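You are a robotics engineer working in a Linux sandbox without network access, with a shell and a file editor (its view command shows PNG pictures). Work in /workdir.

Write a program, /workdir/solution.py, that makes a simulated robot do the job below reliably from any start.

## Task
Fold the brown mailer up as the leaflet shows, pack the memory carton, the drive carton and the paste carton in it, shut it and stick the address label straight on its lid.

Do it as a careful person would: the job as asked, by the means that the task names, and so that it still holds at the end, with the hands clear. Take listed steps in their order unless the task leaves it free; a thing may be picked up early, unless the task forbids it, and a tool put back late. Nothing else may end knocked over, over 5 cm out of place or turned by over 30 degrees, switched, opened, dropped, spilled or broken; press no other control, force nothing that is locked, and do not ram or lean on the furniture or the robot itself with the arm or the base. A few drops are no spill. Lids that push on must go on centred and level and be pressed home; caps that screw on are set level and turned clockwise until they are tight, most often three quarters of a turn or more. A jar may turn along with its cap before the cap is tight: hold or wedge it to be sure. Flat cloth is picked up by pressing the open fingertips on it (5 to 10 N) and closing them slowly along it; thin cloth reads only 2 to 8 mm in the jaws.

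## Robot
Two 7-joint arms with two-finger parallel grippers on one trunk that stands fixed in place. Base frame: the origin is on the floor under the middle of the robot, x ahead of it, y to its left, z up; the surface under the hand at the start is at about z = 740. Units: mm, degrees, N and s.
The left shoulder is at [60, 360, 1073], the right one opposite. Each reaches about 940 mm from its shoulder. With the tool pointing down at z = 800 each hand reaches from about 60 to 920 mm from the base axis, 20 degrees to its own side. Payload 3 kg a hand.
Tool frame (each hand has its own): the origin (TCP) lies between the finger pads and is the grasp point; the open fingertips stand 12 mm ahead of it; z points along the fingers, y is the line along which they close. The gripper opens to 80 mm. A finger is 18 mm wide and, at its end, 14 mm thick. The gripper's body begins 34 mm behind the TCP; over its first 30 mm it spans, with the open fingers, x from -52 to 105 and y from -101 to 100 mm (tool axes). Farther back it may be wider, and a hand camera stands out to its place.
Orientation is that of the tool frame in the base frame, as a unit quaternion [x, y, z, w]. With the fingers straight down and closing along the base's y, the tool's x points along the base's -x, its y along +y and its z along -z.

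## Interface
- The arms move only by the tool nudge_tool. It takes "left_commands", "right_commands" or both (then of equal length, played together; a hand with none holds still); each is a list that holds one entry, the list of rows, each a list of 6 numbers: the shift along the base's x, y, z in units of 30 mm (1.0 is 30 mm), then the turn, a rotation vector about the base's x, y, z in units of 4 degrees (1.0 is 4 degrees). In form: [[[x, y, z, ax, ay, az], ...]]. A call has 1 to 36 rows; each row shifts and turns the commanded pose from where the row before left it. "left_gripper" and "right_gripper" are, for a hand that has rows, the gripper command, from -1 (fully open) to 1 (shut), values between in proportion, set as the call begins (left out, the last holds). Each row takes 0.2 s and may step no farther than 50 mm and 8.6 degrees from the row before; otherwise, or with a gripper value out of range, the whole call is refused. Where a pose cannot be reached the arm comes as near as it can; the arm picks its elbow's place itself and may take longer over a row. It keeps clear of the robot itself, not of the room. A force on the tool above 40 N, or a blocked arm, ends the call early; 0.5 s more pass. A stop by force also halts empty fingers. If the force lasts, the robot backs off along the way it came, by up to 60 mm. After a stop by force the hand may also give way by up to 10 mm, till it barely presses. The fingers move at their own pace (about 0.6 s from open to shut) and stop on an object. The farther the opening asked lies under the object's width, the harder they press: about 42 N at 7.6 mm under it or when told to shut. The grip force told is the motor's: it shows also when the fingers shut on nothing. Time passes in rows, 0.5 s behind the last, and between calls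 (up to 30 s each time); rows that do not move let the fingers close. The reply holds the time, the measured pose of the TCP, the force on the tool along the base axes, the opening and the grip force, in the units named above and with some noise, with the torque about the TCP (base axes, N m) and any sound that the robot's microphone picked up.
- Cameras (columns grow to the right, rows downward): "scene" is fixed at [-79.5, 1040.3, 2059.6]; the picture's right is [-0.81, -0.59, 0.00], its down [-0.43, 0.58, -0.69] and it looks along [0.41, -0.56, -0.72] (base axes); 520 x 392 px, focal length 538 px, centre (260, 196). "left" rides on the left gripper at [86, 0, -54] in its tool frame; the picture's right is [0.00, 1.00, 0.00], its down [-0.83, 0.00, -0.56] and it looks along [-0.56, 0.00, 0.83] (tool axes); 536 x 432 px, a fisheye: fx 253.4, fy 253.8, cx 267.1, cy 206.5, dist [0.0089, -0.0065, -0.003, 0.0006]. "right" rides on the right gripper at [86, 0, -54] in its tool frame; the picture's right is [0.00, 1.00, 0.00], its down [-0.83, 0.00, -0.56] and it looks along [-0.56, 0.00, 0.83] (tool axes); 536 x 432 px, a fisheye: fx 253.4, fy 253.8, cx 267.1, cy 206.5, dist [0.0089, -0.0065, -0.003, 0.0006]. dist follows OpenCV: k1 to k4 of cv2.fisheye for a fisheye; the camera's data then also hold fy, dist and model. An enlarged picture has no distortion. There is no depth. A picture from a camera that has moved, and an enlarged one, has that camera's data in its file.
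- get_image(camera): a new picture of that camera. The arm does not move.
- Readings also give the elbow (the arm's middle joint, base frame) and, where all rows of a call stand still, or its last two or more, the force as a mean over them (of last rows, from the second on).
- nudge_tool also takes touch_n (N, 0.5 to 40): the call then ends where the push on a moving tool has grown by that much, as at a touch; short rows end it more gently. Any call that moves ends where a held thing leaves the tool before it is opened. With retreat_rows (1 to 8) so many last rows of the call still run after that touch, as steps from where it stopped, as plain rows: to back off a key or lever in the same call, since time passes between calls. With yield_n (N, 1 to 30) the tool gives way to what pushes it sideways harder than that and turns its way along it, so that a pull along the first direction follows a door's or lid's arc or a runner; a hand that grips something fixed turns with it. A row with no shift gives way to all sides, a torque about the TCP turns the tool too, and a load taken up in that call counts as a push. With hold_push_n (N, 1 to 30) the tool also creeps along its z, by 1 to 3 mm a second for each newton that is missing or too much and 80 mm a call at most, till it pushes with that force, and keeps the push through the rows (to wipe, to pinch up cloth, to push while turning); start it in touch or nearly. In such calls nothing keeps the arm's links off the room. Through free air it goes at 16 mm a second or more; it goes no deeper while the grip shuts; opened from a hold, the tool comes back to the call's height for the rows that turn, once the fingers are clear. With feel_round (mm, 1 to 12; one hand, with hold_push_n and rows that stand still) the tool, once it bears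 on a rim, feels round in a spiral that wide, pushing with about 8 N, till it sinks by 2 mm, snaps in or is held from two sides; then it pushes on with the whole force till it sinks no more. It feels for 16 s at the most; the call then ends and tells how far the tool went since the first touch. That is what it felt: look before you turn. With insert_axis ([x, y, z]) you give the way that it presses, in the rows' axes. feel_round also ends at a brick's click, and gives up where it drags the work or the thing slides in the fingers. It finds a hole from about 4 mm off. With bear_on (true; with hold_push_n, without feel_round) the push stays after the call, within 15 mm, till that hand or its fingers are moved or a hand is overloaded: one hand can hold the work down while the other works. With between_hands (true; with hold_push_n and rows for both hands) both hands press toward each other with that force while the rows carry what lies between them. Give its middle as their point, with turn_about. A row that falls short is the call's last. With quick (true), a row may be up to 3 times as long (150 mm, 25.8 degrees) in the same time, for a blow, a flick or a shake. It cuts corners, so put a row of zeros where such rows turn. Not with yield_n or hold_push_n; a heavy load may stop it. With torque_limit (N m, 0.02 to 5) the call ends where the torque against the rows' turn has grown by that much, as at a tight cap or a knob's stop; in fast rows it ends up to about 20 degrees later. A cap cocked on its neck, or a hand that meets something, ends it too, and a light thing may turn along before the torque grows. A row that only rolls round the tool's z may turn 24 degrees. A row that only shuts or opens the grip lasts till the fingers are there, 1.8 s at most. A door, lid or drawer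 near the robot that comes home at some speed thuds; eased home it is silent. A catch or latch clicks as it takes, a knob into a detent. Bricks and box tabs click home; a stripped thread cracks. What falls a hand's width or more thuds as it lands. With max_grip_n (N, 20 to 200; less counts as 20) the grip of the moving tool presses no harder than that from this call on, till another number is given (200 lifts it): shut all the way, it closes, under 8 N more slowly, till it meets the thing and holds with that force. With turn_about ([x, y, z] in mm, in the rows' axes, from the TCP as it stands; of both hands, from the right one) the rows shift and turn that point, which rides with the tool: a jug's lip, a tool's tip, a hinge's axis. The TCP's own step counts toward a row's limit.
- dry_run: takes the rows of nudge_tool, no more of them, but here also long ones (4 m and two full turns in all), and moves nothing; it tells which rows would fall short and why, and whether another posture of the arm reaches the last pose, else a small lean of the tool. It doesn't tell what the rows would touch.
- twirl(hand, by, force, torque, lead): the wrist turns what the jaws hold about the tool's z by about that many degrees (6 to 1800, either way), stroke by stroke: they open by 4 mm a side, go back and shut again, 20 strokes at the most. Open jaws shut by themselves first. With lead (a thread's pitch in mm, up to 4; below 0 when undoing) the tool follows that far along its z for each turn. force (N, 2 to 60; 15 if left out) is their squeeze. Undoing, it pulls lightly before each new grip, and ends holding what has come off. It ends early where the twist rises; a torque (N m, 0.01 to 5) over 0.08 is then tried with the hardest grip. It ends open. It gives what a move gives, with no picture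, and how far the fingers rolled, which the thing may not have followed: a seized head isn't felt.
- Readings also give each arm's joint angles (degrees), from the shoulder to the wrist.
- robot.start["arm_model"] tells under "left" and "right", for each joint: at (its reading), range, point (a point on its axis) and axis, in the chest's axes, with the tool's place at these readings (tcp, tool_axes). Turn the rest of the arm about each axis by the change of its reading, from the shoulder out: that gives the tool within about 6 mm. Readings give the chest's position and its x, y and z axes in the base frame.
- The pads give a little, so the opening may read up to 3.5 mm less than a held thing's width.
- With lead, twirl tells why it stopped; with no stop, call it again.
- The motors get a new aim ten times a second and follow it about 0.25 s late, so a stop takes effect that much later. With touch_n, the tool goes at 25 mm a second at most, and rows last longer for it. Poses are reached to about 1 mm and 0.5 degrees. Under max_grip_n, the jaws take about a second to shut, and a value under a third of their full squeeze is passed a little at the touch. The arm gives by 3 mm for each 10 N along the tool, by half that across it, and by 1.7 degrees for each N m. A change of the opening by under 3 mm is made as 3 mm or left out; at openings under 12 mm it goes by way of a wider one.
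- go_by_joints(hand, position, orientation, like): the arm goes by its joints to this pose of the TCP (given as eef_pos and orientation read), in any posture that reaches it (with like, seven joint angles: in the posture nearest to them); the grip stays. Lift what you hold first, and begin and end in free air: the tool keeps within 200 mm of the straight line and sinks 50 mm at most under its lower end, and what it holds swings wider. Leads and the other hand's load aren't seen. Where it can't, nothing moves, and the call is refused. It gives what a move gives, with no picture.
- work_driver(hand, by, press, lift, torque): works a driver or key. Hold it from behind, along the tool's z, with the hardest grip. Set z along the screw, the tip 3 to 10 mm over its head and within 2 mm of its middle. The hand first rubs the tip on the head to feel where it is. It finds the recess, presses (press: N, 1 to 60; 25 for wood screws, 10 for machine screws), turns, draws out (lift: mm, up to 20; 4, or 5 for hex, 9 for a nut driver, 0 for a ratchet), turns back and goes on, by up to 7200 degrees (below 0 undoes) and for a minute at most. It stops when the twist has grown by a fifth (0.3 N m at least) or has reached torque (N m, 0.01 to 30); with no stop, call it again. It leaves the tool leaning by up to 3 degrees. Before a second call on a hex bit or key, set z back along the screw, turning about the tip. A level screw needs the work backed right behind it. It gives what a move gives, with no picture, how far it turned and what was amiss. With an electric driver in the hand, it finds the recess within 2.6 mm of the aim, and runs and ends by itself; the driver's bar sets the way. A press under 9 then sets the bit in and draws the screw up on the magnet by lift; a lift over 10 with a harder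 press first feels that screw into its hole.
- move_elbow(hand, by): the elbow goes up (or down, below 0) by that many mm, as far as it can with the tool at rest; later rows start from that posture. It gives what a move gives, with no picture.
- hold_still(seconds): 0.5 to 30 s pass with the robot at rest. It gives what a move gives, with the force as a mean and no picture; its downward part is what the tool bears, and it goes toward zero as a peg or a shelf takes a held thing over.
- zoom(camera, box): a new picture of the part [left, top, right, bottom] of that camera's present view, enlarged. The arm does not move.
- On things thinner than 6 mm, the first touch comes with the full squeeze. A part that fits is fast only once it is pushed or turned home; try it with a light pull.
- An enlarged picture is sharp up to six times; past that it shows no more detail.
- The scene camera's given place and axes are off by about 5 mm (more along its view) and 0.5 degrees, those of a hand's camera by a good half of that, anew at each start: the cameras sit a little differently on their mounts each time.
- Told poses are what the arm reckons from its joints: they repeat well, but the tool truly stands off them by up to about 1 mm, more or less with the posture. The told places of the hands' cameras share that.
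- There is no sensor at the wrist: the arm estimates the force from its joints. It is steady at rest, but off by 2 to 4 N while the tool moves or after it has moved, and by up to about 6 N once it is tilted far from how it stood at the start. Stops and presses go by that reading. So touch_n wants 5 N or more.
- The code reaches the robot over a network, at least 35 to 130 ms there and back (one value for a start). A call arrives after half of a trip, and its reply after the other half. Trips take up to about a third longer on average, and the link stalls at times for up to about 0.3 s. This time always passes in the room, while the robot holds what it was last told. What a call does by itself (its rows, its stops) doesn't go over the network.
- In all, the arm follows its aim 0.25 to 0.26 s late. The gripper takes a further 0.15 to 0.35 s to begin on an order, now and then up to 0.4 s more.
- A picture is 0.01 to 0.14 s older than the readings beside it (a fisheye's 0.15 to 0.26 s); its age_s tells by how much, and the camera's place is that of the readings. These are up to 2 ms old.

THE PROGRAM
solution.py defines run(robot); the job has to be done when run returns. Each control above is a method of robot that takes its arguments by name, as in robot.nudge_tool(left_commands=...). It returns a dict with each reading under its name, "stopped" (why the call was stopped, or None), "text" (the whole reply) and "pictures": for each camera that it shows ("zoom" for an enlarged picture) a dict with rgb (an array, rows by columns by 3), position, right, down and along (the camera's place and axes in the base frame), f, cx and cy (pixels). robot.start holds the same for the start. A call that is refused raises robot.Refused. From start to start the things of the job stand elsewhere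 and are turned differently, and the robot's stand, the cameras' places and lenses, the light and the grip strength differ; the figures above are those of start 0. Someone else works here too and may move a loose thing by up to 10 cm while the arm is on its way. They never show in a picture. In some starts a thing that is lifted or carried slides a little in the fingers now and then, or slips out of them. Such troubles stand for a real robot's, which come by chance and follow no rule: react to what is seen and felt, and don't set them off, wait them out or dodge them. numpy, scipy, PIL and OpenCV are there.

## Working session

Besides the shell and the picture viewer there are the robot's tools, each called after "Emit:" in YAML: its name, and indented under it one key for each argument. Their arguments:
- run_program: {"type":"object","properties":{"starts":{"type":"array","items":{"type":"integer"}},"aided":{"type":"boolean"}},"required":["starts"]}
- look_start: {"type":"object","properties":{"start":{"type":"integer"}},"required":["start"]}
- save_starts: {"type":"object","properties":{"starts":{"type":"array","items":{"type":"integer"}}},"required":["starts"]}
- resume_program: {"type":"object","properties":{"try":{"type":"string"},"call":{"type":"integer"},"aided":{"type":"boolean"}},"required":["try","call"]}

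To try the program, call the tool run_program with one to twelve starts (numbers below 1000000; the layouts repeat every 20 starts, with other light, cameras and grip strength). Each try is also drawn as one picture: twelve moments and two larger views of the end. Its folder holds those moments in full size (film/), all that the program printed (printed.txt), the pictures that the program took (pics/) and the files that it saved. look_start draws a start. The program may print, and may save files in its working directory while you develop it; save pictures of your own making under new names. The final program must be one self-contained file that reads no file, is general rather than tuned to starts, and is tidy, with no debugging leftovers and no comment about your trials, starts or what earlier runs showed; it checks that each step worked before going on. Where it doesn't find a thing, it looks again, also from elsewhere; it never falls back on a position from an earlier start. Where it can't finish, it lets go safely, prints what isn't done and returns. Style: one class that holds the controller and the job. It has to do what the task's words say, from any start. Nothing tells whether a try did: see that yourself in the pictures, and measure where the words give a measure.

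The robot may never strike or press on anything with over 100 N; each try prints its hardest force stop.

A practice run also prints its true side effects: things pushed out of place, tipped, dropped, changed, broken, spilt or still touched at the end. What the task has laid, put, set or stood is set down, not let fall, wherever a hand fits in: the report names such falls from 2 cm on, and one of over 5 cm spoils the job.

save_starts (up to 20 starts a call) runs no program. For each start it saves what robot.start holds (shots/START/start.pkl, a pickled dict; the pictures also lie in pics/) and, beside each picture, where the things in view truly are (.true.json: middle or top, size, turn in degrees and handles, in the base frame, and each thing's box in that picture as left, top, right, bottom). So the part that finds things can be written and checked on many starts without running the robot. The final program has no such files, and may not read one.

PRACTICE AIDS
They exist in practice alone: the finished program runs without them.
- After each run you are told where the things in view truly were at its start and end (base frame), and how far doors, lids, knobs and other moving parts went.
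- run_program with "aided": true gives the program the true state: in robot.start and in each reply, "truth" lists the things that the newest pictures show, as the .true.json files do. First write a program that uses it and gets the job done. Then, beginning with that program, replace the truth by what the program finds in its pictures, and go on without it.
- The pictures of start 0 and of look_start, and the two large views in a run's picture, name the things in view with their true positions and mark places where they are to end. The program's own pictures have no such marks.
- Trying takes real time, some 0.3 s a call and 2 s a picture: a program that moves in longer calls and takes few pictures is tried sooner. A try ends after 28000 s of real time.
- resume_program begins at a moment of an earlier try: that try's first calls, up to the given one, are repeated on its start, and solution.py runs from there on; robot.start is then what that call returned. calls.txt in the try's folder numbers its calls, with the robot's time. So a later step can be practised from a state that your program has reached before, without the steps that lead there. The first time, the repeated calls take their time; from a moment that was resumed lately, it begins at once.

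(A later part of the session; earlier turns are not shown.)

```bash
cd /workdir; cat src/a_head.py; cat src/c_plan.py
```

```text
"""Folds the mailer, packs the three cartons, shuts the lid and sticks the address label on it.

Lengths are in mm and angles in degrees. A pose is (position, rotation matrix) in the base frame,
and a place is (x, y, heading) on the table. The mailer's frame has its origin on the table under
the middle of its floor, u toward the lid and v to the left. A side is 1 for left and -1 for right.
"""
import itertools
import re

import cv2
import numpy as np
from scipy import ndimage
from scipy.spatial.transform import Rotation

LEFT, RIGHT = 'left', 'right'
HAND = {1: LEFT, -1: RIGHT}
SIDE = {LEFT: 1, RIGHT: -1}
X, Y, Z = np.eye(3)
TABLE = 740.0
TIP = 12.0
HALF = 1.35


def vec(*values):
    return np.array(values, float)


def unit(vector):
    return vector / np.linalg.norm(vector)


def turn(axis, degrees):
    return Rotation.from_rotvec(np.radians(degrees) * axis).as_matrix()


def polar(degrees, along=1.0, across=0.0):
    c, s = np.cos(np.radians(degrees)), np.sin(np.radians(degrees))
    return vec(along * c - across * s, along * s + across * c)


def bearing(vector):
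    return np.degrees(np.arctan2(vector[1], vector[0]))


def rising(degrees):
    """The direction that rises from +u by an angle."""
    return turn(-Y, degrees) @ X


def frame(z, x):
    z = unit(z)
    x = unit(x - z * (x @ z))
    return np.column_stack([x, np.cross(z, x), z])


def downward(camera, lean=0):
    """Fingers down and the camera toward a bearing; the hand leans toward its camera."""
    return turn(Z, camera) @ turn(Y, lean) @ frame(-Z, X)


def shifted(pose, shift):
    return pose[0] + shift, pose[1]


def ramp(values, low, high):
    return np.clip((values - low) / (high - low), 0, 1)


def lack(gap, wanted):
    return np.maximum(wanted - gap, 0) / 5


def wrap(degrees):
    return (degrees + 180) % 360 - 180


def oblong(u0, u1, v0, v1):
    return [(u0, v0), (u1, v0), (u1, v1), (u0, v1)]


def mirrored(corners, su, sv):
    return [(su * u, sv * v) for u, v in corners]


EAR = [(59, 95.2), (59, 145), (65, 148), (107, 148), (121, 124), (123.3, 95.2)]
WING = [(128, 87), (130, 100), (138, 115), (153, 132), (174, 147), (208, 147), (228, 87)]
TUCK = [(234, 83), (278, 83), (291, 76), (296.5, 63)]
FRONT = [(-56.5, 95.2), (-125.3, 95.2), (-125.3, 12), (-116, 5)]
# name: parent, a point of the crease, the crease's axis, outline on the flat blank
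PANELS = {
    'floor': (None, None, None, oblong(-56.5, 56.5, -98, 98)),
    'front': ('floor', (-56.5, 0), Y, FRONT + mirrored(FRONT, 1, -1)[::-1]),
    'back': ('floor', (56.5, 0), -Y, oblong(56.5, 124.5, -95.2, 95.2)),
    'lid': ('back', (124.5, 0), -Y, oblong(124.5, 234, -87, 87)),
    'tuck': ('lid', (234, 0), -Y, TUCK + mirrored(TUCK, 1, -1)[::-1]),
}
for _side, _name in HAND.items():
    PANELS.update({f'{_name} {part}': (parent, (0, _side * crease), _side * X, mirrored(corners, 1, _side))
                   for part, parent, crease, corners in (
                       ('front ear', 'front', 95.2, mirrored(EAR, -1, 1)),
                       ('back ear', 'back', 95.2, EAR),
                       ('wing', 'lid', 87, WING),
                       ('outer', 'floor', 98, oblong(-58.5, 58.5, 98, 166.3)),
                       ('top', f'{_name} outer', 166.3, oblong(-54.5, 54.5, 166.3, 173.1)),
                       ('inner', f'{_name} top', 173.1, [(-54, 173.1), (54, 173.1), (51, 240.5), (-51, 240.5)]))})
# How a flat flap on the left is lifted by its edge: the point of its crease, the bearing and distance of the
# edge from there, the bearing of the camera, the hand's lean, and how far it moves aside after the first lift.
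FLAPS = {
    'front': ((-56.5, 22), 180, 69, 90, 10, 58),
    'back ear': ((86, 95.2), 90, 53.3, 90, 8, 0),
    'wing': ((191, 87), 90, 60, 90, 8, 0),
    'inner': ((0, 169.7), 90, 70.8, 180, 0, 0),
}
LOOSE = {'back': 2, 'lid': 5, 'tuck': 5, 'left wing': 6, 'right wing': 6}
LID_HINGE = vec(56.5, 0, 69.35)
LID_LENGTH = 109.5
LID_HOLD = 91.5, -1
# name: size, its v in the box, and the roll that keeps the outer finger off the wall
CARTONS = {'memory': ((85, 46, 16), 43, 6), 'drive': ((98, 40, 16), -46, -6), 'paste': ((90, 28, 17), -3, 0)}
LABEL_HEIGHT = 75.0
LABEL_V = -18.0
LABEL_PITCH = 50
# Postures of a resting arm: the camera's bearing and the lean of the left hand, and the joint angles. With the
# elbow out for work from above and up for work from the side, the arms keep clear of each other and of their stops.
FROM_ABOVE = 90, 0, [-85, 74, 110, 127, -65, 95, -44]
FROM_SIDE = 90, 50, [20, -2, -36, 129, 48, 77, -128]
CAMERA_UP = -90, -50, [20, -2, -36, 129, 48, 77, 52]
HIGH_ELBOW = 90, 0, [-11, -10, 11, 133, 2, 57, -92]

CELL = 5.0
GRID = np.stack(np.meshgrid(np.arange(100, 1100, CELL), np.arange(-650, 750, CELL), [TABLE], indexing='ij'), axis=-1)[:, :, 0]
SHOULDER = {LEFT: vec(60, 360), RIGHT: vec(60, -360)}
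WRIST = 207
NEAR, REACH = 358, 775
WORK_PLACE = vec(485, 40, 0)
BOX_PLACE = vec(505, 10, 5)
# In the mailer's frame: the blank, where the hands' bodies and the fingers come down to the height of the
# feeder and of a carton, and where the box and its upright lid keep a hand from a carton.
BLANK = [panel[3] for panel in PANELS.values()]
HANDS = [oblong(-200, 190, -200, 198), oblong(-200, 104, -275, 272), oblong(-110, 56, -310, 310), oblong(-42, 36, -362, 362)]
FINGERS = [oblong(70, 102, -176, 0), oblong(175, 207, -175, 0), oblong(-14, 14, -278, 0)]
SHUTTING = [oblong(-100, 115, -245, 245), oblong(-60, 225, -150, 100)]
WRISTS = (-20, 285, 345, 1), (-88, 105, 340, 0.2)
BESIDE_BOX = [oblong(-20, 130, -258, 0), oblong(-130, 0, -210, 0)]


class MailerJob:
    def __init__(self, robot):
        self.robot = robot
        self.reading = dict(robot.start)
        self.aim = {hand: self.pose(hand) for hand in SIDE}
        self.mounts = {hand: np.zeros(6) for hand in SIDE}
        self.rims = {name: self.outline([(*corner, HALF) for corner in panel[3]]) for name, panel in PANELS.items()}
        self.postures = dict.fromkeys(SIDE)
        self.clicks = 0
        self.place = None
        self.folds = dict.fromkeys(PANELS, 0.0)
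        self.holder = self.held_by = self.anchor = None
        self.cartons = {}
        self.carried = self.packing = None
        self.label = None
        self.near_edge = self.right_edge = self.back = None
        self.work_place = None

    # ---- Controller ----

    def call(self, control, **arguments):
        try:
            reply = getattr(self.robot, control)(**arguments)
        except self.robot.Refused as refusal:
            raise RuntimeError(f'{control} was refused: {refusal}') from None
        self.reading.update(reply)
        self.clicks += reply['text'].partition('heard:')[2].partition('\n')[0].count('click')
        return reply

    def pose(self, hand):
        return vec(*self.reading[hand + '_eef_pos']), Rotation.from_quat(self.reading[hand + '_orientation']).as_matrix()

    def opening(self, hand):
        return self.reading[hand + '_grip_width']

    def force(self, hand):
        return vec(*self.reading[hand + '_contact_force'])

    @staticmethod
    def rows(poses, step, spin):
        """Rows that lead through the poses, none longer than the step or turning more than the spin."""
        rows = []
        for (start, before), (end, after) in zip(poses, poses[1:]):
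            shift, twist = end - start, Rotation.from_matrix(after @ before.T).as_rotvec(degrees=True)
            count = max(1, int(np.ceil(max(np.linalg.norm(shift) / step, np.linalg.norm(twist) / spin) - 1e-6)))
            rows += [np.r_[shift / 30 / count, twist / 4 / count].tolist()] * count
        return rows

    def rows_played(self):
        """After a stop that only tells of card leaving the jaws, how many rows had been played; else 0."""
        stop = self.reading['stopped'] or ''
        return int(re.search(r'row (\d+)', stop)[1]) if 'held thing left' in stop and not self.carried else 0

    def play(self, paths, step=25, spin=6, grips=None, **options):
        """Takes each hand through its poses. Gives what ended that early, or None."""
        rows = {hand: self.rows([self.aim[hand], *poses], step, spin) for hand, poses in paths.items()}
        count = max(len(entry) for entry in rows.values())
        options.update({hand + '_gripper': float(1 - opening / 40) for hand, opening in (grips or {}).items() if opening is not None})
        for first in range(0, count, 36):
            for hand, entry in rows.items():
                options[hand + '_commands'] = [(entry + [[0.0] * 6] * count)[first:min(first + 36, count)]]
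            reply = self.call('nudge_tool', **options)
            if reply['stopped']:
                break
        if self.rows_played():
            paths = {hand: [pose for index, pose in enumerate(poses, 1) if index == len(poses)
                            or len(self.rows([self.aim[hand], *poses[:index]], step, spin)) >= first + self.rows_played()]
                     for hand, poses in paths.items()}
            self.aim = {hand: self.pose(hand) for hand in SIDE}
            return self.play(paths, step, spin, **options)
        trouble = reply['stopped']
        if trouble:
            self.aim = {hand: self.pose(hand) for hand in SIDE}
            return trouble
        for hand, poses in paths.items():
            position, rotation = self.pose(hand)
            off = np.linalg.norm(position - poses[-1][0])
            skew = np.degrees(Rotation.from_matrix(rotation @ poses[-1][1].T).magnitude())
            astray = np.linalg.norm(self.force(hand)) < 5 and (off > 2.5 or skew > 2)
            short = 'short by' in reply['text']
            self.aim[hand] = (position, rotation) if short or astray else poses[-1]
            if short and (off > 8 or skew > 6):
                trouble = f'the {hand} arm falls short'
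        return trouble

    def move(self, hand, poses, step=25, spin=6, grip=None, **options):
        trouble = self.play({hand: poses}, step, spin, {hand: grip}, **options)
        if trouble:
            raise RuntimeError(trouble)

    def shift(self, hand, shift, step=35):
        self.move(hand, [shifted(self.aim[hand], shift)], step)

    def grip(self, hand, opening, rows=2, **options):
        self.move(hand, [self.aim[hand]] * rows, grip=opening, **options)

    def wait(self, seconds):
        self.call('hold_still', seconds=seconds)

    def winding(self, hand, pose):
        """The way to a pose that turns the camera round the side on which the wrist has room."""
        start, middle = self.aim[hand], 95 * SIDE[hand]
        change = wrap(bearing(pose[1][:, 0]) - middle) - wrap(bearing(start[1][:, 0]) - middle)
        return [((start[0] + pose[0]) / 2, turn(Z, change / 2) @ start[1]), pose] if abs(change) > 150 else [pose]

    def hop(self, hand, pose, height=100, grip=None, step=25):
        """Goes up, across with the fingertips at that height or more, and down to a pose."""
        def lifted(low):
            return shifted(low, Z * max(TABLE + TIP + height - low[0][2], 0))

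        if self.aim[hand][0][2] < TABLE + TIP + height - 1:
            self.move(hand, [lifted(self.aim[hand])], 45)
        self.move(hand, self.winding(hand, lifted(pose)), 48, 8.5, grip)
        if pose[0][2] < TABLE + TIP + height - 1:
            self.move(hand, [pose], step)

    def push(self, hand, axis, force, poses):
        """Goes through the poses, one a row, keeping up a push along the axis. Gives the push at the end."""
        self.call('nudge_tool', **{hand + '_commands': [self.rows(poses, 50, 8.6)]}, hold_push_n=force, insert_axis=axis.tolist())
        if self.rows_played():
            return self.push(hand, axis, force, poses[self.rows_played() - 1:])
        pushing = -self.force(hand) @ axis
        self.aim[hand] = self.pose(hand)[0] + axis * max(pushing, 0) * 0.35, poses[-1][1]
        return pushing

    def press_down(self, hand, force, rows=8):
        return self.push(hand, -Z, force, [self.aim[hand]] * rows)

    def swing(self, hand, pose, like):
        """Goes to a pose by the joints, into the posture nearest to the given angles."""
        order = dict(hand=hand, position=pose[0].tolist(), orientation=Rotation.from_matrix(pose[1]).as_quat().tolist(), like=like)
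        try:
            reply = self.call('go_by_joints', **order)
        except RuntimeError:
            self.play({hand: self.winding(hand, pose)}, 48, 8.5)
            reply = self.call('go_by_joints', **order)
        self.aim[hand] = self.pose(hand)
        if reply['stopped']:
            raise RuntimeError(reply['stopped'])

    def chain(self, hand, angles):
        """For rows of joint angles: the tool's position and rotation, and each joint's axis and a point on it."""
        model = self.robot.start['arm_model'][hand]
        rotation, shift, axes, points = np.tile(np.eye(3), (len(angles), 1, 1)), vec(*self.reading['chest position']), [], []
        for axis, point, change in zip(model['axis'], model['point'], (angles - model['at']).T):
            axes.append(rotation @ axis)
            points.append(rotation @ point + shift)
            rotation = rotation @ turn(unit(vec(*axis)), change[:, None])
            shift = points[-1] - rotation @ point
        return rotation @ model['tcp'] + shift, rotation @ np.transpose(model['tool_axes']), np.stack(axes, 1), np.stack(points, 1)

    def posture_for(self, hand, poses):
        """Joint angles at the first pose from which the arm follows the others far from its stops, with its elbow high."""
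        low, high = np.transpose(self.robot.start['arm_model'][hand]['range'])
        angles, first, merit = np.random.default_rng(0).uniform(low + 15, high - 15, (300, 7)), None, 25
        for pose in poses:
            before = angles
            for _ in range(70 if first is None else 8):
                position, rotation, axes, points = self.chain(hand, angles)
                error = np.hstack([(pose[0] - position) / 300, Rotation.from_matrix(pose[1] @ rotation.transpose(0, 2, 1)).as_rotvec()])
                off = np.linalg.norm(error, axis=1, keepdims=True)
                slopes = np.concatenate([np.cross(axes, position[:, None] - points) / 300, axes], axis=2)
                change = slopes @ np.linalg.solve(slopes.transpose(0, 2, 1) @ slopes + 1e-3 * np.eye(6), error[..., None])
                angles = np.clip(angles + np.degrees(change[..., 0]) / np.maximum(off / 0.3, 1), low, high)
            if first is None:
                first = before = angles
            merit = np.min([np.broadcast_to(merit, len(angles)), np.minimum(angles - low, high - angles).min(1), 25 - 3000 * off[:, 0],
                            50 - abs(angles - before).max(1), (points[:, 3, 2] - 1000) / 5, (SIDE[hand] * points[:, 3, 1] - 30) / 4], axis=0)
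        return first[np.argmax(merit - 0.01 * abs(first - self.reading[hand + '_joint angles']).sum(1))].tolist()

    def rest(self, hand, posture=FROM_ABOVE):
        """Takes a hand high up on its own side, and its arm into a known posture."""
        camera, lean, angles = posture
        pose = vec(540, SIDE[hand] * 360, 1050), downward(SIDE[hand] * camera, lean)
        above = shifted(self.aim[hand], Z * max(1020 - self.aim[hand][0][2], 0))
        self.play({hand: [above, ((above[0] + 2 * pose[0]) / 3, above[1])]}, 48)
        self.swing(hand, pose, angles)
        self.postures[hand] = posture

    def picture(self, hand):
        """A view from a hand's camera, taken once the arm has settled."""
        self.wait(0.5)
        return self.develop(hand, self.call('get_image', camera=hand)['pictures'][hand])


    # ---- Room to work ----

    @staticmethod
    def zone(polygons):
        """Distance to a set of polygons in the mailer's frame, below zero inside, on a raster of 2 mm."""
        free = np.ones((600, 600), np.uint8)
        for polygon in polygons:
            cv2.fillPoly(free, [np.round(np.array(polygon) / 2 + 300).astype(np.int32)], 0)
        return 2 * (ndimage.distance_transform_edt(free) - ndimage.distance_transform_edt(1 - free))

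    @staticmethod
    def gaps(zone, points, places):
        """Distances from base-frame points to a zone, with the mailer at each of the places."""
        offsets = (points[:, 0] - places[..., :1]) + 1j * (points[:, 1] - places[..., 1:2])
        local = offsets * np.exp(-1j * np.radians(places[..., 2:]))
        return zone[tuple(np.clip(part / 2 + 300.5, 0, 599).astype(int) for part in (local.imag, local.real))]

    @staticmethod
    def carton_grip(heading):
        return downward(wrap(2 * (heading + 110)) / 2 - 110, 5)

    def route(self, goals, bulge):
        """Places that the blank passes on its way to each goal."""
        shares = np.linspace(0, 1, 13)[1:, None]
        change = goals[..., None, :] - self.place
        change[..., 2] = wrap(change[..., 2])
        return self.place + shares * change + np.sin(np.pi * shares) * vec(*bulge, 0)

    def plan(self):
        """Chooses where to fold the blank, its way there, and new places for cartons that are in the way."""
        blank, hands, fingers, lid = (self.zone(polygons) for polygons in (BLANK, BLANK + HANDS, BLANK + FINGERS, BESIDE_BOX))
        goals = np.stack(np.meshgrid(np.arange(400, 601, 10.0), np.arange(-160, 261, 10.0), np.arange(-20, 31, 5.0)), -1).reshape(-1, 3)
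        feeder = self.feeder_rim()
        costs = (((goals - WORK_PLACE) / (40, 110, 15)) ** 2).sum(1)
        costs += 12 * lack(10, abs(goals[:, 2] - 0.06 * goals[:, 1])) ** 2
        for side, hand in HAND.items():
            for u, v, wanted, weight in WRISTS:
                wrists = goals[:, :2] + polar(goals[:, 2], u, side * v).T
                costs += weight * lack(np.linalg.norm(wrists - SHOULDER[hand], axis=1), wanted) ** 2
        costs += lack(self.gaps(hands, feeder, goals).min(1), 18) ** 2 + lack(self.gaps(hands, self.back, goals).min(1), 5) ** 2
        for corner in oblong(-40, 30, -240, 240) + oblong(-90, 30, -100, 100):
            spots = goals[:, :2] + polar(goals[:, 2], *corner).T
            costs += lack(spots[:, 0] - self.near_edge, 0) ** 2 + lack(spots[:, 1] - self.right_edge, 15) ** 2
        goals, costs = goals[np.argsort(costs)[:1500]], np.sort(costs)[:1500]
        in_way = {name: (self.gaps(fingers, self.carton_rim(name, place), goals).min(1) < 7)
                  | (self.gaps(lid, place[None], goals)[:, 0] < 0)
                  | (np.linalg.norm(place[:2] - SHOULDER[RIGHT]) > REACH + 15) for name, place in self.cartons.items()}
        options = []
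        for bulge in [(0, 0)] + [polar(angle, size) for size in (35, 70, 110) for angle in range(0, 360, 45)]:
            routes = self.route(goals, bulge)
            total = costs + np.hypot(*bulge) / 40 + lack(routes[..., 0].min(1) - self.near_edge, 35) ** 2
            for points, wanted in ((feeder, 8), (self.back, 0)):
                wanted = min(wanted, self.gaps(blank, points, self.place).min())
                total += lack(self.gaps(blank, points, routes).min((1, 2)), wanted) ** 2
            moved = {name: in_way[name] | (self.gaps(blank, self.carton_rim(name, place), routes).min((1, 2)) < 5)
                     for name, place in self.cartons.items()}
            total += 1.5 * sum(moved.values())
            options += [(total[k], routes[k], [name for name in moved if moved[name][k]]) for k in np.argsort(total)[:300]]
        options.sort(key=lambda option: option[0])
        for _, route, names in options[:1] + options[1:40:3] + options[40:3000:25]:
            places = dict(self.cartons)
            for name in names:
                places[name] = self.parking(name, places, route, blank, fingers, lid)
                if places[name] is None:
                    break
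            else:
                return route, {name: places[name] for name in names}
        raise RuntimeError('there is no room to fold the mailer')

    def parking(self, name, places, route, blank, fingers, lid):
        """The nearest place where a carton is out of the way and easy to pick up again, or None."""
        spots = GRID[::2, ::2].reshape(-1, 3)
        reach = np.linalg.norm(spots[:, :2] - SHOULDER[RIGHT], axis=1)
        keep = (reach < REACH - 10) & (self.gaps(lid, spots, route[-1]) > 8) & (self.gaps(fingers, spots, route[-1]) > 20)
        keep &= ((spots - vec(*route[-1, :2], TABLE)) @ turn(Z, route[-1, 2]))[:, 1] < -120
        keep &= spots[:, 0] < np.interp(spots[:, 1], self.back[:, 1], ndimage.minimum_filter1d(self.back[:, 0], 21)) - 70
        spots, best = spots[keep & (spots[:, 0] > self.near_edge) & (spots[:, 1] > self.right_edge)], (np.inf, None)
        for heading in range(0, 180, 30):
            rims, rooms = (spots[:, None] + self.carton_rim(name, (0, 0, heading), room) * (1, 1, 0) for room in (0, 22))

            def gap(zone, where, points=rims):
                return self.gaps(zone, points.reshape(-1, 3), where).reshape(len(where), *points.shape[:2]).min((0, 2))

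            free = (rims[..., 0].min(1) > self.near_edge + 5) & (rims[..., 1].min(1) > self.right_edge + 5)
            cramp = NEAR - np.linalg.norm((spots - WRIST * self.carton_grip(heading)[:, 2])[:, :2] - SHOULDER[RIGHT], axis=1)
            free &= cramp < 86
            free &= (gap(fingers, route[-1:]) > 12) & (gap(blank, np.vstack([self.place, route])) > 12)
            for other, place in places.items():
                if other != name:
                    length, width, _ = CARTONS[other][0]
                    local = abs((rooms - vec(*place[:2], TABLE)) @ turn(Z, place[2]))
                    free &= np.maximum(local[..., 0] - length / 2, local[..., 1] - width / 2).min(1) > 14
            costs = np.linalg.norm(spots[:, :2] - places[name][:2], axis=1) + abs(wrap(2 * (heading - places[name][2]))) / 6
            costs += 4 * np.maximum(cramp - 15, 0)
            if free.any() and costs[free].min() < best[0]:
                best = costs[free].min(), vec(*spots[free][costs[free].argmin(), :2], heading)
        return best[1]

    def box_place(self):
        """Where the packed box suits both arms and leaves them room."""
        goals = np.stack(np.meshgrid(np.arange(420, 561, 10.0), np.arange(-120, 201, 10.0), (0, 5, 10)), -1).reshape(-1, 3)
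        zone = self.zone(SHUTTING)
        costs = (((goals - BOX_PLACE) / (20, 50, 6)) ** 2).sum(1)
        costs += lack(self.gaps(zone, self.feeder_rim(), goals).min(1), 15) ** 2 + lack(self.gaps(zone, self.back, goals).min(1), 0) ** 2 / 4
        costs += lack(goals[:, 0] - self.near_edge, 60) ** 2 + lack(goals[:, 1] - self.right_edge, 130) ** 2
        return goals[costs.argmin()]
```

```bash
cd /workdir; ls -d */ | head -30; ls runs 2>/dev/null | tail -15; find . -maxdepth 2 -name '097*' | head -20; cat src/b_see.py | sed -n 1,322p
```

```text
__pycache__/
dev/
pics/
runs/
shots/
src/
start0/
095_start217
096_start200
096_start205
096_start217
096_start218
097_start304
097_start307
097_start310
097_start311
097_start312
097_start315
097_start318
097_start319
097_start320
097_start325
./runs/097_start325
./runs/097_start307
./runs/097_start304
./runs/097_start315
./runs/097_start311
./runs/097_start310
./runs/097_start312
./runs/097_start320
./runs/097_start318
./runs/097_start319

    # ---- Pictures ----

    def develop(self, hand, picture):
        """A picture with its colour maps, its camera's data and the parts that the robot hides."""
        rgb = np.asarray(picture['rgb'], np.float32)
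        white = np.median(rgb[-22:-4, 200:336].reshape(-1, 3), axis=0)
        view = {key: picture[key] for key in ('f', 'fy', 'cx', 'cy', 'dist')}
        view.update(hand=hand, at=vec(*picture['position']),
                    axes=np.column_stack([picture[key] for key in ('right', 'down', 'along')]))
        logs = np.log(cv2.GaussianBlur(rgb * (white.mean() / white), (0, 0), 0.7) + 10)
        patch = logs[20:290:3, 110:430:3].reshape(-1, 3)
        greys = patch[np.ptp(patch, axis=1) < 0.16]
        if len(greys) > 500:
            logs -= np.median(greys - greys.mean(1, keepdims=True), axis=0)
        red, green, blue = logs.transpose(2, 0, 1)
        view['logs'] = logs
        view['card'] = ramp(red - blue, 0.06, 0.42) * ramp(green - blue - 0.5 * (red - green), -0.02, 0.06) \
            * ramp(red - green, -0.06, 0.02)
        view['memory'] = ramp(green - np.maximum(red, blue), 0.08, 0.24)
        view['drive'] = ramp(np.minimum(blue - green, (blue - red) / 2), 0.04, 0.18)
        view['paste'] = ramp(red - green - 1.5 * np.maximum(green - blue, 0), 0.05, 0.22)
        for name in CARTONS:
            view[name] = np.maximum(view[name], ndimage.binary_erosion(ndimage.binary_fill_holes(view[name] > 0.5)))
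        view['light'] = ramp(np.exp(logs.mean(2) - np.median(patch)), 0.45, 1.55)
        hidden = np.ones(red.shape, np.uint8)
        cv2.circle(hidden, (int(view['cx']), int(view['cy'])), 262, 0, -1)
        hidden[[0, 1, -2, -1]] = hidden[:, [0, 1, -2, -1]] = 1
        view['round'] = 1 - hidden.astype(np.float32)
        for owner in HAND.values():
            balls = self.balls(self.pose(owner), self.opening(owner))
            if owner == hand:
                balls = balls[balls[:, 3] < 45][:-1]
            else:
                arm = np.linspace(balls[-2, :3], self.reading[owner + '_elbow'], 8)
                balls = np.vstack([balls, np.column_stack([arm, np.full(8, 85)])])
            spots = self.project(view, balls[:, :3])
            sizes = np.arcsin(np.minimum(balls[:, 3] / np.linalg.norm(balls[:, :3] - view['at'], axis=1), 1))
            for spot, size in zip(spots, sizes):
                cv2.circle(hidden, (int(spot[0]), int(spot[1])), int(1.05 * view['f'] * size + 2), 1, -1)
        view['seen'] = 1 - hidden.astype(np.float32)
        return view

    @staticmethod
    def balls(pose, opening):
        """Balls (x, y, z, radius) that cover a hand: fingers, body, wrist and, last, the camera."""
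        parts = [(0, s * (opening / 2 + 7 + 12 * t), 5 - 38 * t, 13 + 5 * t) for s in (1, -1) for t in np.linspace(0, 1, 4)]
        parts += [(0, y, -67, 44) for y in np.linspace(-68, 68, 5)]
        parts += [(0, 0, -118, 70), (0, 0, -165, 62), (0, 0, -215, 62), (88, 0, -54, 25)]
        parts = np.array(parts, float)
        return np.column_stack([parts[:, :3] @ pose[1].T + pose[0], parts[:, 3]])

    def project(self, view, points):
        """Pixels of base-frame points in a fisheye view, allowing for how the camera sits on its mount."""
        mount = self.mounts[view['hand']]
        local = ((points - view['at']) @ view['axes'] - mount[:3]) @ turn(mount[3:], 1)
        radius = np.hypot(local[..., 0], local[..., 1]) + 1e-9
        angle = np.arctan2(radius, local[..., 2])
        bent = angle * np.polyval([*view['dist'][::-1], 1], np.minimum(angle, 1.4) ** 2) / radius
        return np.stack([view['cx'] - 0.5 + view['f'] * bent * local[..., 0],
                         view['cy'] - 0.5 + view['fy'] * bent * local[..., 1]], axis=-1)

    @staticmethod
    def sample(image, pixels, order=1):
        return ndimage.map_coordinates(image, [pixels[..., 1], pixels[..., 0]], order=order)

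    @staticmethod
    def outline(corners, step=4.0):
        """Points along a closed polygon."""
        corners = np.array(corners, float)
        return np.vstack([np.linspace(a, b, int(np.linalg.norm(b - a) / step) + 1, endpoint=False)
                          for a, b in zip(corners, np.roll(corners, -1, axis=0))])

    @staticmethod
    def spread(faces, step):
        """Points inside convex faces."""
        points = np.vstack([face.mean(0) + share * (face - face.mean(0)) for face in faces for share in (0.3, 0.6, 0.88)])
        return points[np.unique(np.round(points / step), axis=0, return_index=True)[1]]

    @staticmethod
    def placed(points, place):
        """Points of a thing that stands on the table at (x, y, heading)."""
        return points @ turn(Z, place[2]).T + vec(place[0], place[1], TABLE)

    def mailer_faces(self, folds, eye=None):
        """Outline of each panel in the mailer's frame: the face that shows from the eye, else the middle."""
        moves, faces = {}, {}
        for name, (parent, crease, axis, _) in PANELS.items():
            rotation, shift = moves.get(parent, (np.eye(3), np.zeros(3)))
            if parent:
                bend, pivot = turn(axis, folds.get(name, 0)), vec(*crease, HALF)
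                rotation, shift = rotation @ bend, shift + rotation @ (pivot - bend @ pivot)
            moves[name] = rotation, shift
            faces[name] = self.rims[name] @ rotation.T + shift
            if eye is not None:
                faces[name] += HALF * np.sign((eye - faces[name][0]) @ rotation[:, 2]) * rotation[:, 2]
        return faces

    def carton_faces(self, size):
        """The coloured faces of a carton; a white stripe runs along its top."""
        a, b, height = size[0] / 2, size[1] / 2, size[2]
        foot = oblong(-a, a, -b, b)
        faces = [[(*p, height) for p in oblong(-a, a, -0.2 * b, b)]]
        faces += [[(*p, 0), (*q, 0), (*q, height), (*p, height)] for p, q in zip(foot, foot[1:] + foot[:1])]
        return [self.outline(face, 3) for face in faces]

    def locate(self, views, colour, shape, inside, outside, guess, span, step, tries=4):
        """Looks for a thing within the span (x, y, heading) of the guess.

        The inside points should show the colour and the outside ones should not. Gives its place
        and a score, which is above 0.5 for a good match.
        """
        maps = [(cv2.GaussianBlur(view[colour], (0, 0), 1.5) * 2 - 1) * view['seen'] for view in views]
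        points = np.vstack([inside, outside])
        weights = np.r_[np.full(len(inside), 0.5 / len(inside)), np.full(len(outside), -0.5 / len(outside))]

        def ranked(centre, span, step):
            xs, ys, headings = (c + np.arange(-int(s / d), int(s / d) + 1) * d for c, s, d in zip(centre, span, step))
            shifts = np.stack(np.meshgrid(xs, ys, [TABLE], indexing='ij'), axis=-1).reshape(-1, 1, 3)
            scores = np.array([sum(self.sample(image, self.project(view, points @ turn(Z, heading).T + shifts), 0) @ weights
                                   for view, image in zip(views, maps)) for heading in headings])
            return [(scores[k].max(), vec(*shifts[scores[k].argmax(), 0, :2], wrap(headings[k])))
                    for k in np.argsort(-scores.max(1))]

        step, found = vec(*step), []
        for _, start in ranked(guess, span, step)[:tries]:
            start = ranked(start, step * 1.01, step / 3)[0][1]
            place, agree, _ = self.fit(views, colour, shape, start, (10, 10, 8))
            seen = sum(self.sample(view['seen'], self.project(view, self.placed(points, place)), 0) @ abs(weights) for view in views)
            found.append(((ranked(place, (0, 0, 0), step)[0][0] / max(seen, 0.4) + agree) / 2, place))
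        score, place = max(found, key=lambda entry: entry[0])
        return place, score

    def edges(self, view, colour, faces, reach):
        """Where the picture has the edges that belong to the silhouette of the faces.

        Gives the indices of the outline points that found one, their normals and the edges' offsets
        along them, and how many points were looking.
        """
        rings = [self.project(view, face) for face in faces]
        filled = np.zeros(view['seen'].shape, np.uint8)
        for ring in rings:
            cv2.fillPoly(filled, [np.round(ring * 8).astype(np.int32)], 1, shift=3)
        pixels = np.vstack(rings)
        tangents = np.vstack([np.roll(ring, -1, axis=0) - np.roll(ring, 1, axis=0) for ring in rings])
        normals = tangents[:, ::-1] * (1, -1) / (np.linalg.norm(tangents, axis=1, keepdims=True) + 1e-9)
        ahead, behind = (sum(self.sample(filled, pixels + s * k * normals, 0).astype(int) for k in (2, 4)) for s in (1, -1))
        normals *= np.sign(behind - ahead)[:, None]
        steps = np.arange(-reach - 3, reach + 3.1, 0.5)
        lines = pixels[:, None] + steps[:, None] * normals[:, None]
        index = np.flatnonzero((abs(behind - ahead) == 2) & (self.sample(view['seen'], lines, 0).min(1) > 0))
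        slope = -ndimage.gaussian_filter1d(self.sample(view[colour], lines[index]), 2, axis=1, order=1, mode='nearest')
        peak = (slope * np.exp(-0.5 * (steps / reach) ** 2))[:, 5:-5].argmax(1) + 5
        before, top, after = (slope[np.arange(len(index)), peak + k] for k in (-1, 0, 1))
        found = (top > (0.02 if colour == 'light' else 0.04)) & (top > 0.97 * np.maximum(before, after))
        offsets = steps[peak] + np.clip(0.25 * (after - before) / np.maximum(2 * top - before - after, 1e-6), -0.5, 0.5)
        keep = index[found]
        return keep, normals[keep], (pixels[keep] * normals[keep]).sum(1) + offsets[found], len(index)

    def fit(self, views, colour, shape, guess, slack, reaches=(10, 5, 3, 2)):
        """Fits the values of shape(values, view), a list of faces, to the edges of a colour map.

        The slack tells how far each value may be off. Gives the values, the share of the outline that
        agrees with them, and how uncertain each value remains.
        """
        guess, slack = np.array(guess, float), np.array(slack, float)
        values = guess.copy()
        for reach in reaches:
            matches = [self.edges(view, colour, shape(values, view), reach) for view in views]

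            def misses(trial):
                return np.concatenate([(self.project(view, np.vstack(shape(trial, view))[keep]) * normals).sum(1) - aims
                                       for view, (keep, normals, aims, _) in zip(views, matches)])

            miss = misses(values)
            slopes = np.column_stack([(misses(values + nudge) - miss) / 0.05 for nudge in 0.05 * np.eye(len(values))])
            change = np.zeros(len(values))
            for scale in np.geomspace(reach, reach / 4, 5):
                weights = 0.3 / (1 + ((miss + slopes @ change) / scale) ** 2) ** 2
                normal = slopes.T * weights @ slopes + np.diag(slack ** -2)
                change = -np.linalg.solve(normal, slopes.T * weights @ miss + (values - guess) / slack ** 2)
            values = values + change
        agree = np.count_nonzero(abs(misses(values)) < 1.6) / max(sum(match[3] for match in matches), 25)
        return values, agree, np.sqrt(np.diag(np.linalg.inv(normal)))

    def mailer_shape(self, values, view, folds):
        eye = (view['at'] - vec(values[0], values[1], TABLE)) @ turn(Z, values[2])
        return [self.placed(face, values) for face in self.mailer_faces(folds, eye).values()]

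    def calibrate(self, views, place):
        """Finds how both cameras sit on their mounts from views of the flat blank, and the blank's place."""
        def shape(values, view):
            self.mounts = {LEFT: values[3:9], RIGHT: values[9:]}
            return self.mailer_shape(values, view, {})

        values, agree, _ = self.fit(views, 'card', shape, [*place, *np.zeros(12)],
                                    [30, 30, 10] + [3, 3, 3, 0.35, 0.35, 0.35] * 2, (10, 6, 4, 3, 2, 2))
        return values[:3], agree

    def find_mailer(self, views, guess, span):
        faces = self.mailer_faces(self.folds).values()
        low, high = np.vstack(list(faces)).min(0) - 25, np.vstack(list(faces)).max(0) + 25
        outside = self.outline([(*p, 0) for p in oblong(low[0], high[0], low[1], high[1])], 60)
        return self.locate(views, 'card', lambda values, view: self.mailer_shape(values, view, self.folds),
                           self.spread(faces, 28), outside, guess, span, (24, 24, 10), 2)

    def silhouette(self, view, place, folds):
        filled = np.zeros(view['seen'].shape, np.uint8)
        for face in self.mailer_shape(place, view, folds):
            cv2.fillPoly(filled, [np.round(self.project(view, face) * 8).astype(np.int32)], 1, shift=3)
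        return filled

    def overlap(self, views, place):
        """How well the mailer at a place covers the card that the views show near it, from 0 to 1."""
        shared = either = 0
        for view in views:
            filled = self.silhouette(view, place, self.folds)
            near = cv2.dilate(filled, np.ones((31, 31), np.uint8)) * view['seen']
            card = np.maximum(view['card'], filled * np.max([view[name] for name in CARTONS], axis=0)) > 0.4
            shared += (near * (card & (filled > 0))).sum()
            either += (near * (card | (filled > 0))).sum()
        return shared / max(either, 2000)

    def scan(self, views, names):
        """The angles of the named folds, in coarse steps, at which the mailer's silhouette covers the card best."""
        gains = [(np.minimum(view['card'], 0.8) - 0.4) * view['seen'] for view in views]

        def score(angles):
            folds = {**self.folds, **dict(zip(names, angles))}
            return sum((self.silhouette(view, self.place, folds) * gain).sum() for view, gain in zip(views, gains)) \
                - 0.5 * sum(abs(folds[name] - self.folds[name]) for name in names)

        expected = tuple(self.folds[name] for name in names)
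        return dict(zip(names, max([expected, *itertools.product(range(0, 121, 12), repeat=len(names))], key=score)))

    def refine(self, views, slack, folds=()):
        """Fits the mailer's place and the named folds; the raised lid and its flaps may be a little off meanwhile."""
        names = [*folds, *(name for name in LOOSE if name not in folds and self.folds['back'] > 25)]
        values = self.fit(views, 'card', lambda values, view: self.mailer_shape(values, view, {**self.folds, **dict(zip(names, values[3:]))}),
                          [*self.place, *(self.folds[name] for name in names)],
                          [slack, slack, slack / 2] + [8 if name in folds else LOOSE[name] for name in names])[0]
        self.place = values[:3]
        self.folds.update(zip(folds, values[3:]))

    def look(self, *hands, folds=()):
        """Updates the mailer's place and the named folds from new pictures. Gives how far it was from its last place."""
        views, before = [self.picture(hand) for hand in hands], self.place
        self.refine(views, 6)
        if self.overlap(views, self.place) < 0.8:
            self.place = max(self.place, self.find_mailer(views, before, (125, 125, 40))[0], key=lambda place: self.overlap(views, place))
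        if folds:
            self.folds.update(self.scan(views, folds))
            self.refine(views, 4, folds)
        if self.overlap(views, self.place) < 0.65:
            self.place = before
            raise RuntimeError('the mailer is not seen')
        if self.holder:
            self.hold(self.holder, self.held_by)
        return self.distance(before, self.place)

    @staticmethod
    def distance(place, other):
        return np.hypot(*(place - other)[:2]) + 1.5 * abs(wrap(place[2] - other[2]))

    def find_carton(self, views, name, guess, span):
        length, width, height = CARTONS[name][0]
        faces = self.carton_faces(CARTONS[name][0])
        outside = self.outline([(*p, height / 2) for p in oblong(-length / 2 - 14, length / 2 + 14, -width / 2 - 14, width / 2 + 14)], 14)
        return self.locate(views, name, lambda values, view: [self.placed(face, values) for face in faces],
                           self.spread(faces, 11), outside, guess, (span, span, 170), (12, 12, 20))

    def find_label(self, views, guess, span):
        """The label lies on the black feeder; its heading runs from its free end toward the feeder."""
        face = self.outline([(*p, LABEL_HEIGHT) for p in oblong(-42.5, 42.5, -30, 30)], 3)
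        dark = [(u, v, LABEL_HEIGHT) for u in range(-2, 95, 12) for v in range(-48, 49, 12) if abs(v) > 38 or u > 50]
        return self.locate(views, 'light', lambda values, view: [self.placed(face, values)],
                           self.spread([face], 11), dark, guess, span, (14, 14, 14), 6)

    def map_table(self, views):
        """Finds the table's near and right edges and where the bare table ends at the back."""
        ring = self.placed(self.outline([(*p, 0) for p in oblong(-100, 270, -200, 200)], 10), self.place)
        votes = np.zeros(GRID.shape[:2])
        for view in views:
            logs = cv2.GaussianBlur(view['logs'], (0, 0), 1.2)
            slope = np.hypot(*(cv2.Sobel(logs, cv2.CV_32F, 1 - k, k) / 8 for k in (0, 1))).max(2)
            smooth = (slope < 0.015) & (view['seen'] > 0) & (view['card'] < 0.3)
            patches, _ = ndimage.label(ndimage.binary_opening(smooth, iterations=2))
            hits = np.bincount(self.sample(patches, self.project(view, ring), 0), minlength=patches.max() + 1)
            hits[0] = 0
            bare = ndimage.binary_dilation((hits >= 4)[patches], iterations=3)
            pixels = self.project(view, GRID)
            votes += self.sample(view['seen'], pixels, 0) * (3.0 * self.sample(bare, pixels, 0) - 2)
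        bare = ndimage.binary_opening(votes > 0, iterations=2)
        things = np.vstack([self.carton_rim(name, place) for name, place in self.cartons.items()]
                           + [self.placed(self.rims['floor'], self.place)])
        self.near_edge, self.right_edge = (self.table_edge(views, things.min(0), axis) for axis in (0, 1))
        things = np.vstack([things, self.feeder_rim(), *(self.placed(rim, self.place) for rim in self.rims.values())])
        bare[tuple(np.clip((things - GRID[0, 0])[:, :2] // CELL, 0, np.subtract(bare.shape, 1)).astype(int).T)] = True
        ends = ndimage.grey_closing(np.where(bare, GRID[..., 0], 0).max(0), 30)
        self.back = np.column_stack([ends, GRID[0, :, 1:]])[(ends > things[:, 0].mean()) & (GRID[0, :, 1] > self.right_edge + 35)][::2]

    def table_edge(self, views, corner, axis):
        """The first straight edge that crosses an axis, going down that axis from a point on the table."""
        down, across = np.eye(3)[axis], np.eye(3)[1 - axis]
        lines = vec(*corner[:2], TABLE) - np.arange(-5, 200, 2.5)[:, None, None] * down + np.linspace(0, 550, 60)[:, None] * across
        marks = counts = shown = 0
        for view in views:
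            inner, outer = (self.project(view, lines + k * down) for k in (5, -5))
            seen = self.sample(view['seen'], inner, 0) * self.sample(view['seen'], outer, 0)
            things = np.max([view[name] for name in CARTONS], axis=0)
            bare = seen * (self.sample(np.maximum(view['card'], things), inner, 0) < 0.3) * (self.sample(things, outer, 0) < 0.3)
            contrast = np.max([abs(self.sample(logs, inner) - self.sample(logs, outer)) for logs in view['logs'].transpose(2, 0, 1)], axis=0)
            marks, counts, shown = marks + (bare * ramp(contrast, 0.02, 0.08)).sum(1), counts + bare.sum(1), shown + seen.sum(1)
        return lines[np.argmax(marks / np.maximum(counts, 0.4 * shown + 10) > 0.6), 0, axis] - 5

    def carton_rim(self, name, place, room=0):
        length, width, _ = CARTONS[name][0]
        return self.placed(self.outline([(*p, 0) for p in oblong(-length / 2, length / 2, -width / 2 - room, width / 2 + room)], 12), place)

    def feeder_rim(self):
        half = [(-43, 30), (-19, 30), (-19, 60), (100, 60)]
        return self.placed(self.outline([(*p, 0) for p in half + mirrored(half, 1, -1)[::-1]], 12), self.label)
```

```bash
cd /workdir/runs/097_start320; ls; cat printed.txt; sed -n 470,590p calls.txt | cut -c1-220; ls pics | tail -60 | grep png | tr '\n' ' '
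```

```text
calls.txt
film
film.png
pics
printed.txt
solution.py
Trying again to pack the memory carton: stopped in row 2 (right hand): the held thing left the tool; the commanded pose is now the measured one
Trying again to pack the drive carton: stopped in row 6 (right hand): the held thing left the tool; the commanded pose is now the measured one
Trying again to pack the drive carton: stopped in row 3 (right hand): the force on the tool changed by as much as was asked; the commanded pose now lies on the row's line, as far along as the tool got
Gave up: pack the drive carton: stopped in row 3 (right hand): the force on the tool changed by as much as was asked; the commanded pose now lies on the row's line, as far along as the tool got. Not done: pack the drive carton; pack the paste carton; slide the box within reach of both arms; fold the left wing; fold the right wing; shut the lid; stick the label on; check the label.
470 723.9 s nudge_tool
471 725.4 s nudge_tool
472 726.3 s go_by_joints
473 729.1 s nudge_tool
474 729.8 s nudge_tool
475 730.9 s nudge_tool
476 732.5 s nudge_tool
477 733.5 s hold_still
478 733.6 s get_image
479 735.2 s nudge_tool
480 736.4 s nudge_tool
481 738.0 s nudge_tool
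482 738.9 s nudge_tool
483 740.0 s hold_still
484 740.0 s get_image
485 741.6 s nudge_tool
486 743.0 s nudge_tool
487 744.0 s hold_still
488 744.0 s get_image
489 745.9 s nudge_tool
490 747.5 s nudge_tool
491 748.5 s hold_still
492 748.6 s get_image
493 751.6 s nudge_tool
494 752.6 s hold_still
495 752.7 s get_image
496 753.8 s nudge_tool
497 755.3 s nudge_tool
498 756.4 s nudge_tool
499 757.7 s nudge_tool
500 759.5 s nudge_tool
501 760.8 s nudge_tool
502 761.8 s nudge_tool
503 766.4 s go_by_joints
504 768.6 s nudge_tool
505 771.7 s go_by_joints
506 773.0 s nudge_tool
507 774.4 s nudge_tool
508 775.4 s hold_still
509 775.4 s get_image
510 776.6 s hold_still
511 776.6 s get_image
512 778.2 s nudge_tool
513 783.7 s go_by_joints
514 785.0 s nudge_tool
515 786.6 s nudge_tool
516 787.5 s go_by_joints
517 790.2 s nudge_tool
518 791.0 s nudge_tool
519 792.1 s nudge_tool
520 793.7 s nudge_tool
521 794.7 s hold_still
522 794.7 s get_image
523 796.4 s nudge_tool
524 797.5 s nudge_tool
525 798.5 s hold_still
526 798.6 s get_image
527 799.8 s nudge_tool
528 801.2 s nudge_tool
529 802.4 s nudge_tool
530 803.7 s nudge_tool
531 805.1 s nudge_tool
532 806.4 s nudge_tool
533 807.4 s nudge_tool
534 812.1 s go_by_joints
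535 815.0 s nudge_tool
536 818.8 s go_by_joints
243_left.png 252_right.png 270_left.png 322_left.png 340_right.png 395_right.png 404_right.png 429_left.png 431_right.png 443_right.png 447_right.png 450_right.png 459_left.png 461_right.png 464_right.png 472_right.png 480_right.png 491_left.png 493_right.png 515_left.png 517_right.png 528_right.png 534_right.png 538_right.png 542_right.png 546_right.png 560_left.png 562_right.png 574_right.png 578_right.png 
```

```bash
cd /workdir/runs; grep -H "Trying again\|Gave up" 0[6-9]*/printed.txt | cut -c1-210 | tail -70; ls -d 0[6-9]* | wc -l; ls -d 09* 08* | tr '\n' ' '
```

```text
097_start320/printed.txt:Trying again to pack the memory carton: stopped in row 2 (right hand): the held thing left the tool; the commanded pose is now the measured one
097_start320/printed.txt:Trying again to pack the drive carton: stopped in row 6 (right hand): the held thing left the tool; the commanded pose is now the measured one
097_start320/printed.txt:Trying again to pack the drive carton: stopped in row 3 (right hand): the force on the tool changed by as much as was asked; the commanded pose now lies on the row's line, as far along 
097_start320/printed.txt:Gave up: pack the drive carton: stopped in row 3 (right hand): the force on the tool changed by as much as was asked; the commanded pose now lies on the row's line, as far along as the 
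097_start325/printed.txt:Trying again to fold the left front ear: stopped in row 3 (left hand): the force on the tool passed its limit at 40 N (the readings are from after the stop); the commanded pose is now t
119
080_start141 081_start141 082_start160 082_start162 082_start163 082_start165 082_start166 082_start167 082_start168 082_start169 082_start173 082_start174 082_start177 082_start178 083_start174 084_start174 085_start174 086_start174 087_start174 088_start174 089_start174 090_start180 090_start181 090_start184 090_start185 090_start188 090_start190 090_start191 090_start192 090_start195 090_start196 090_start197 090_start199 091_start174 092_start174 093_start174 094_start174 095_start200 095_start201 095_start202 095_start203 095_start205 095_start206 095_start208 095_start209 095_start213 095_start214 095_start216 095_start217 096_start200 096_start205 096_start217 096_start218 097_start304 097_start307 097_start310 097_start311 097_start312 097_start315 097_start318 097_start319 097_start320 097_start325 
```

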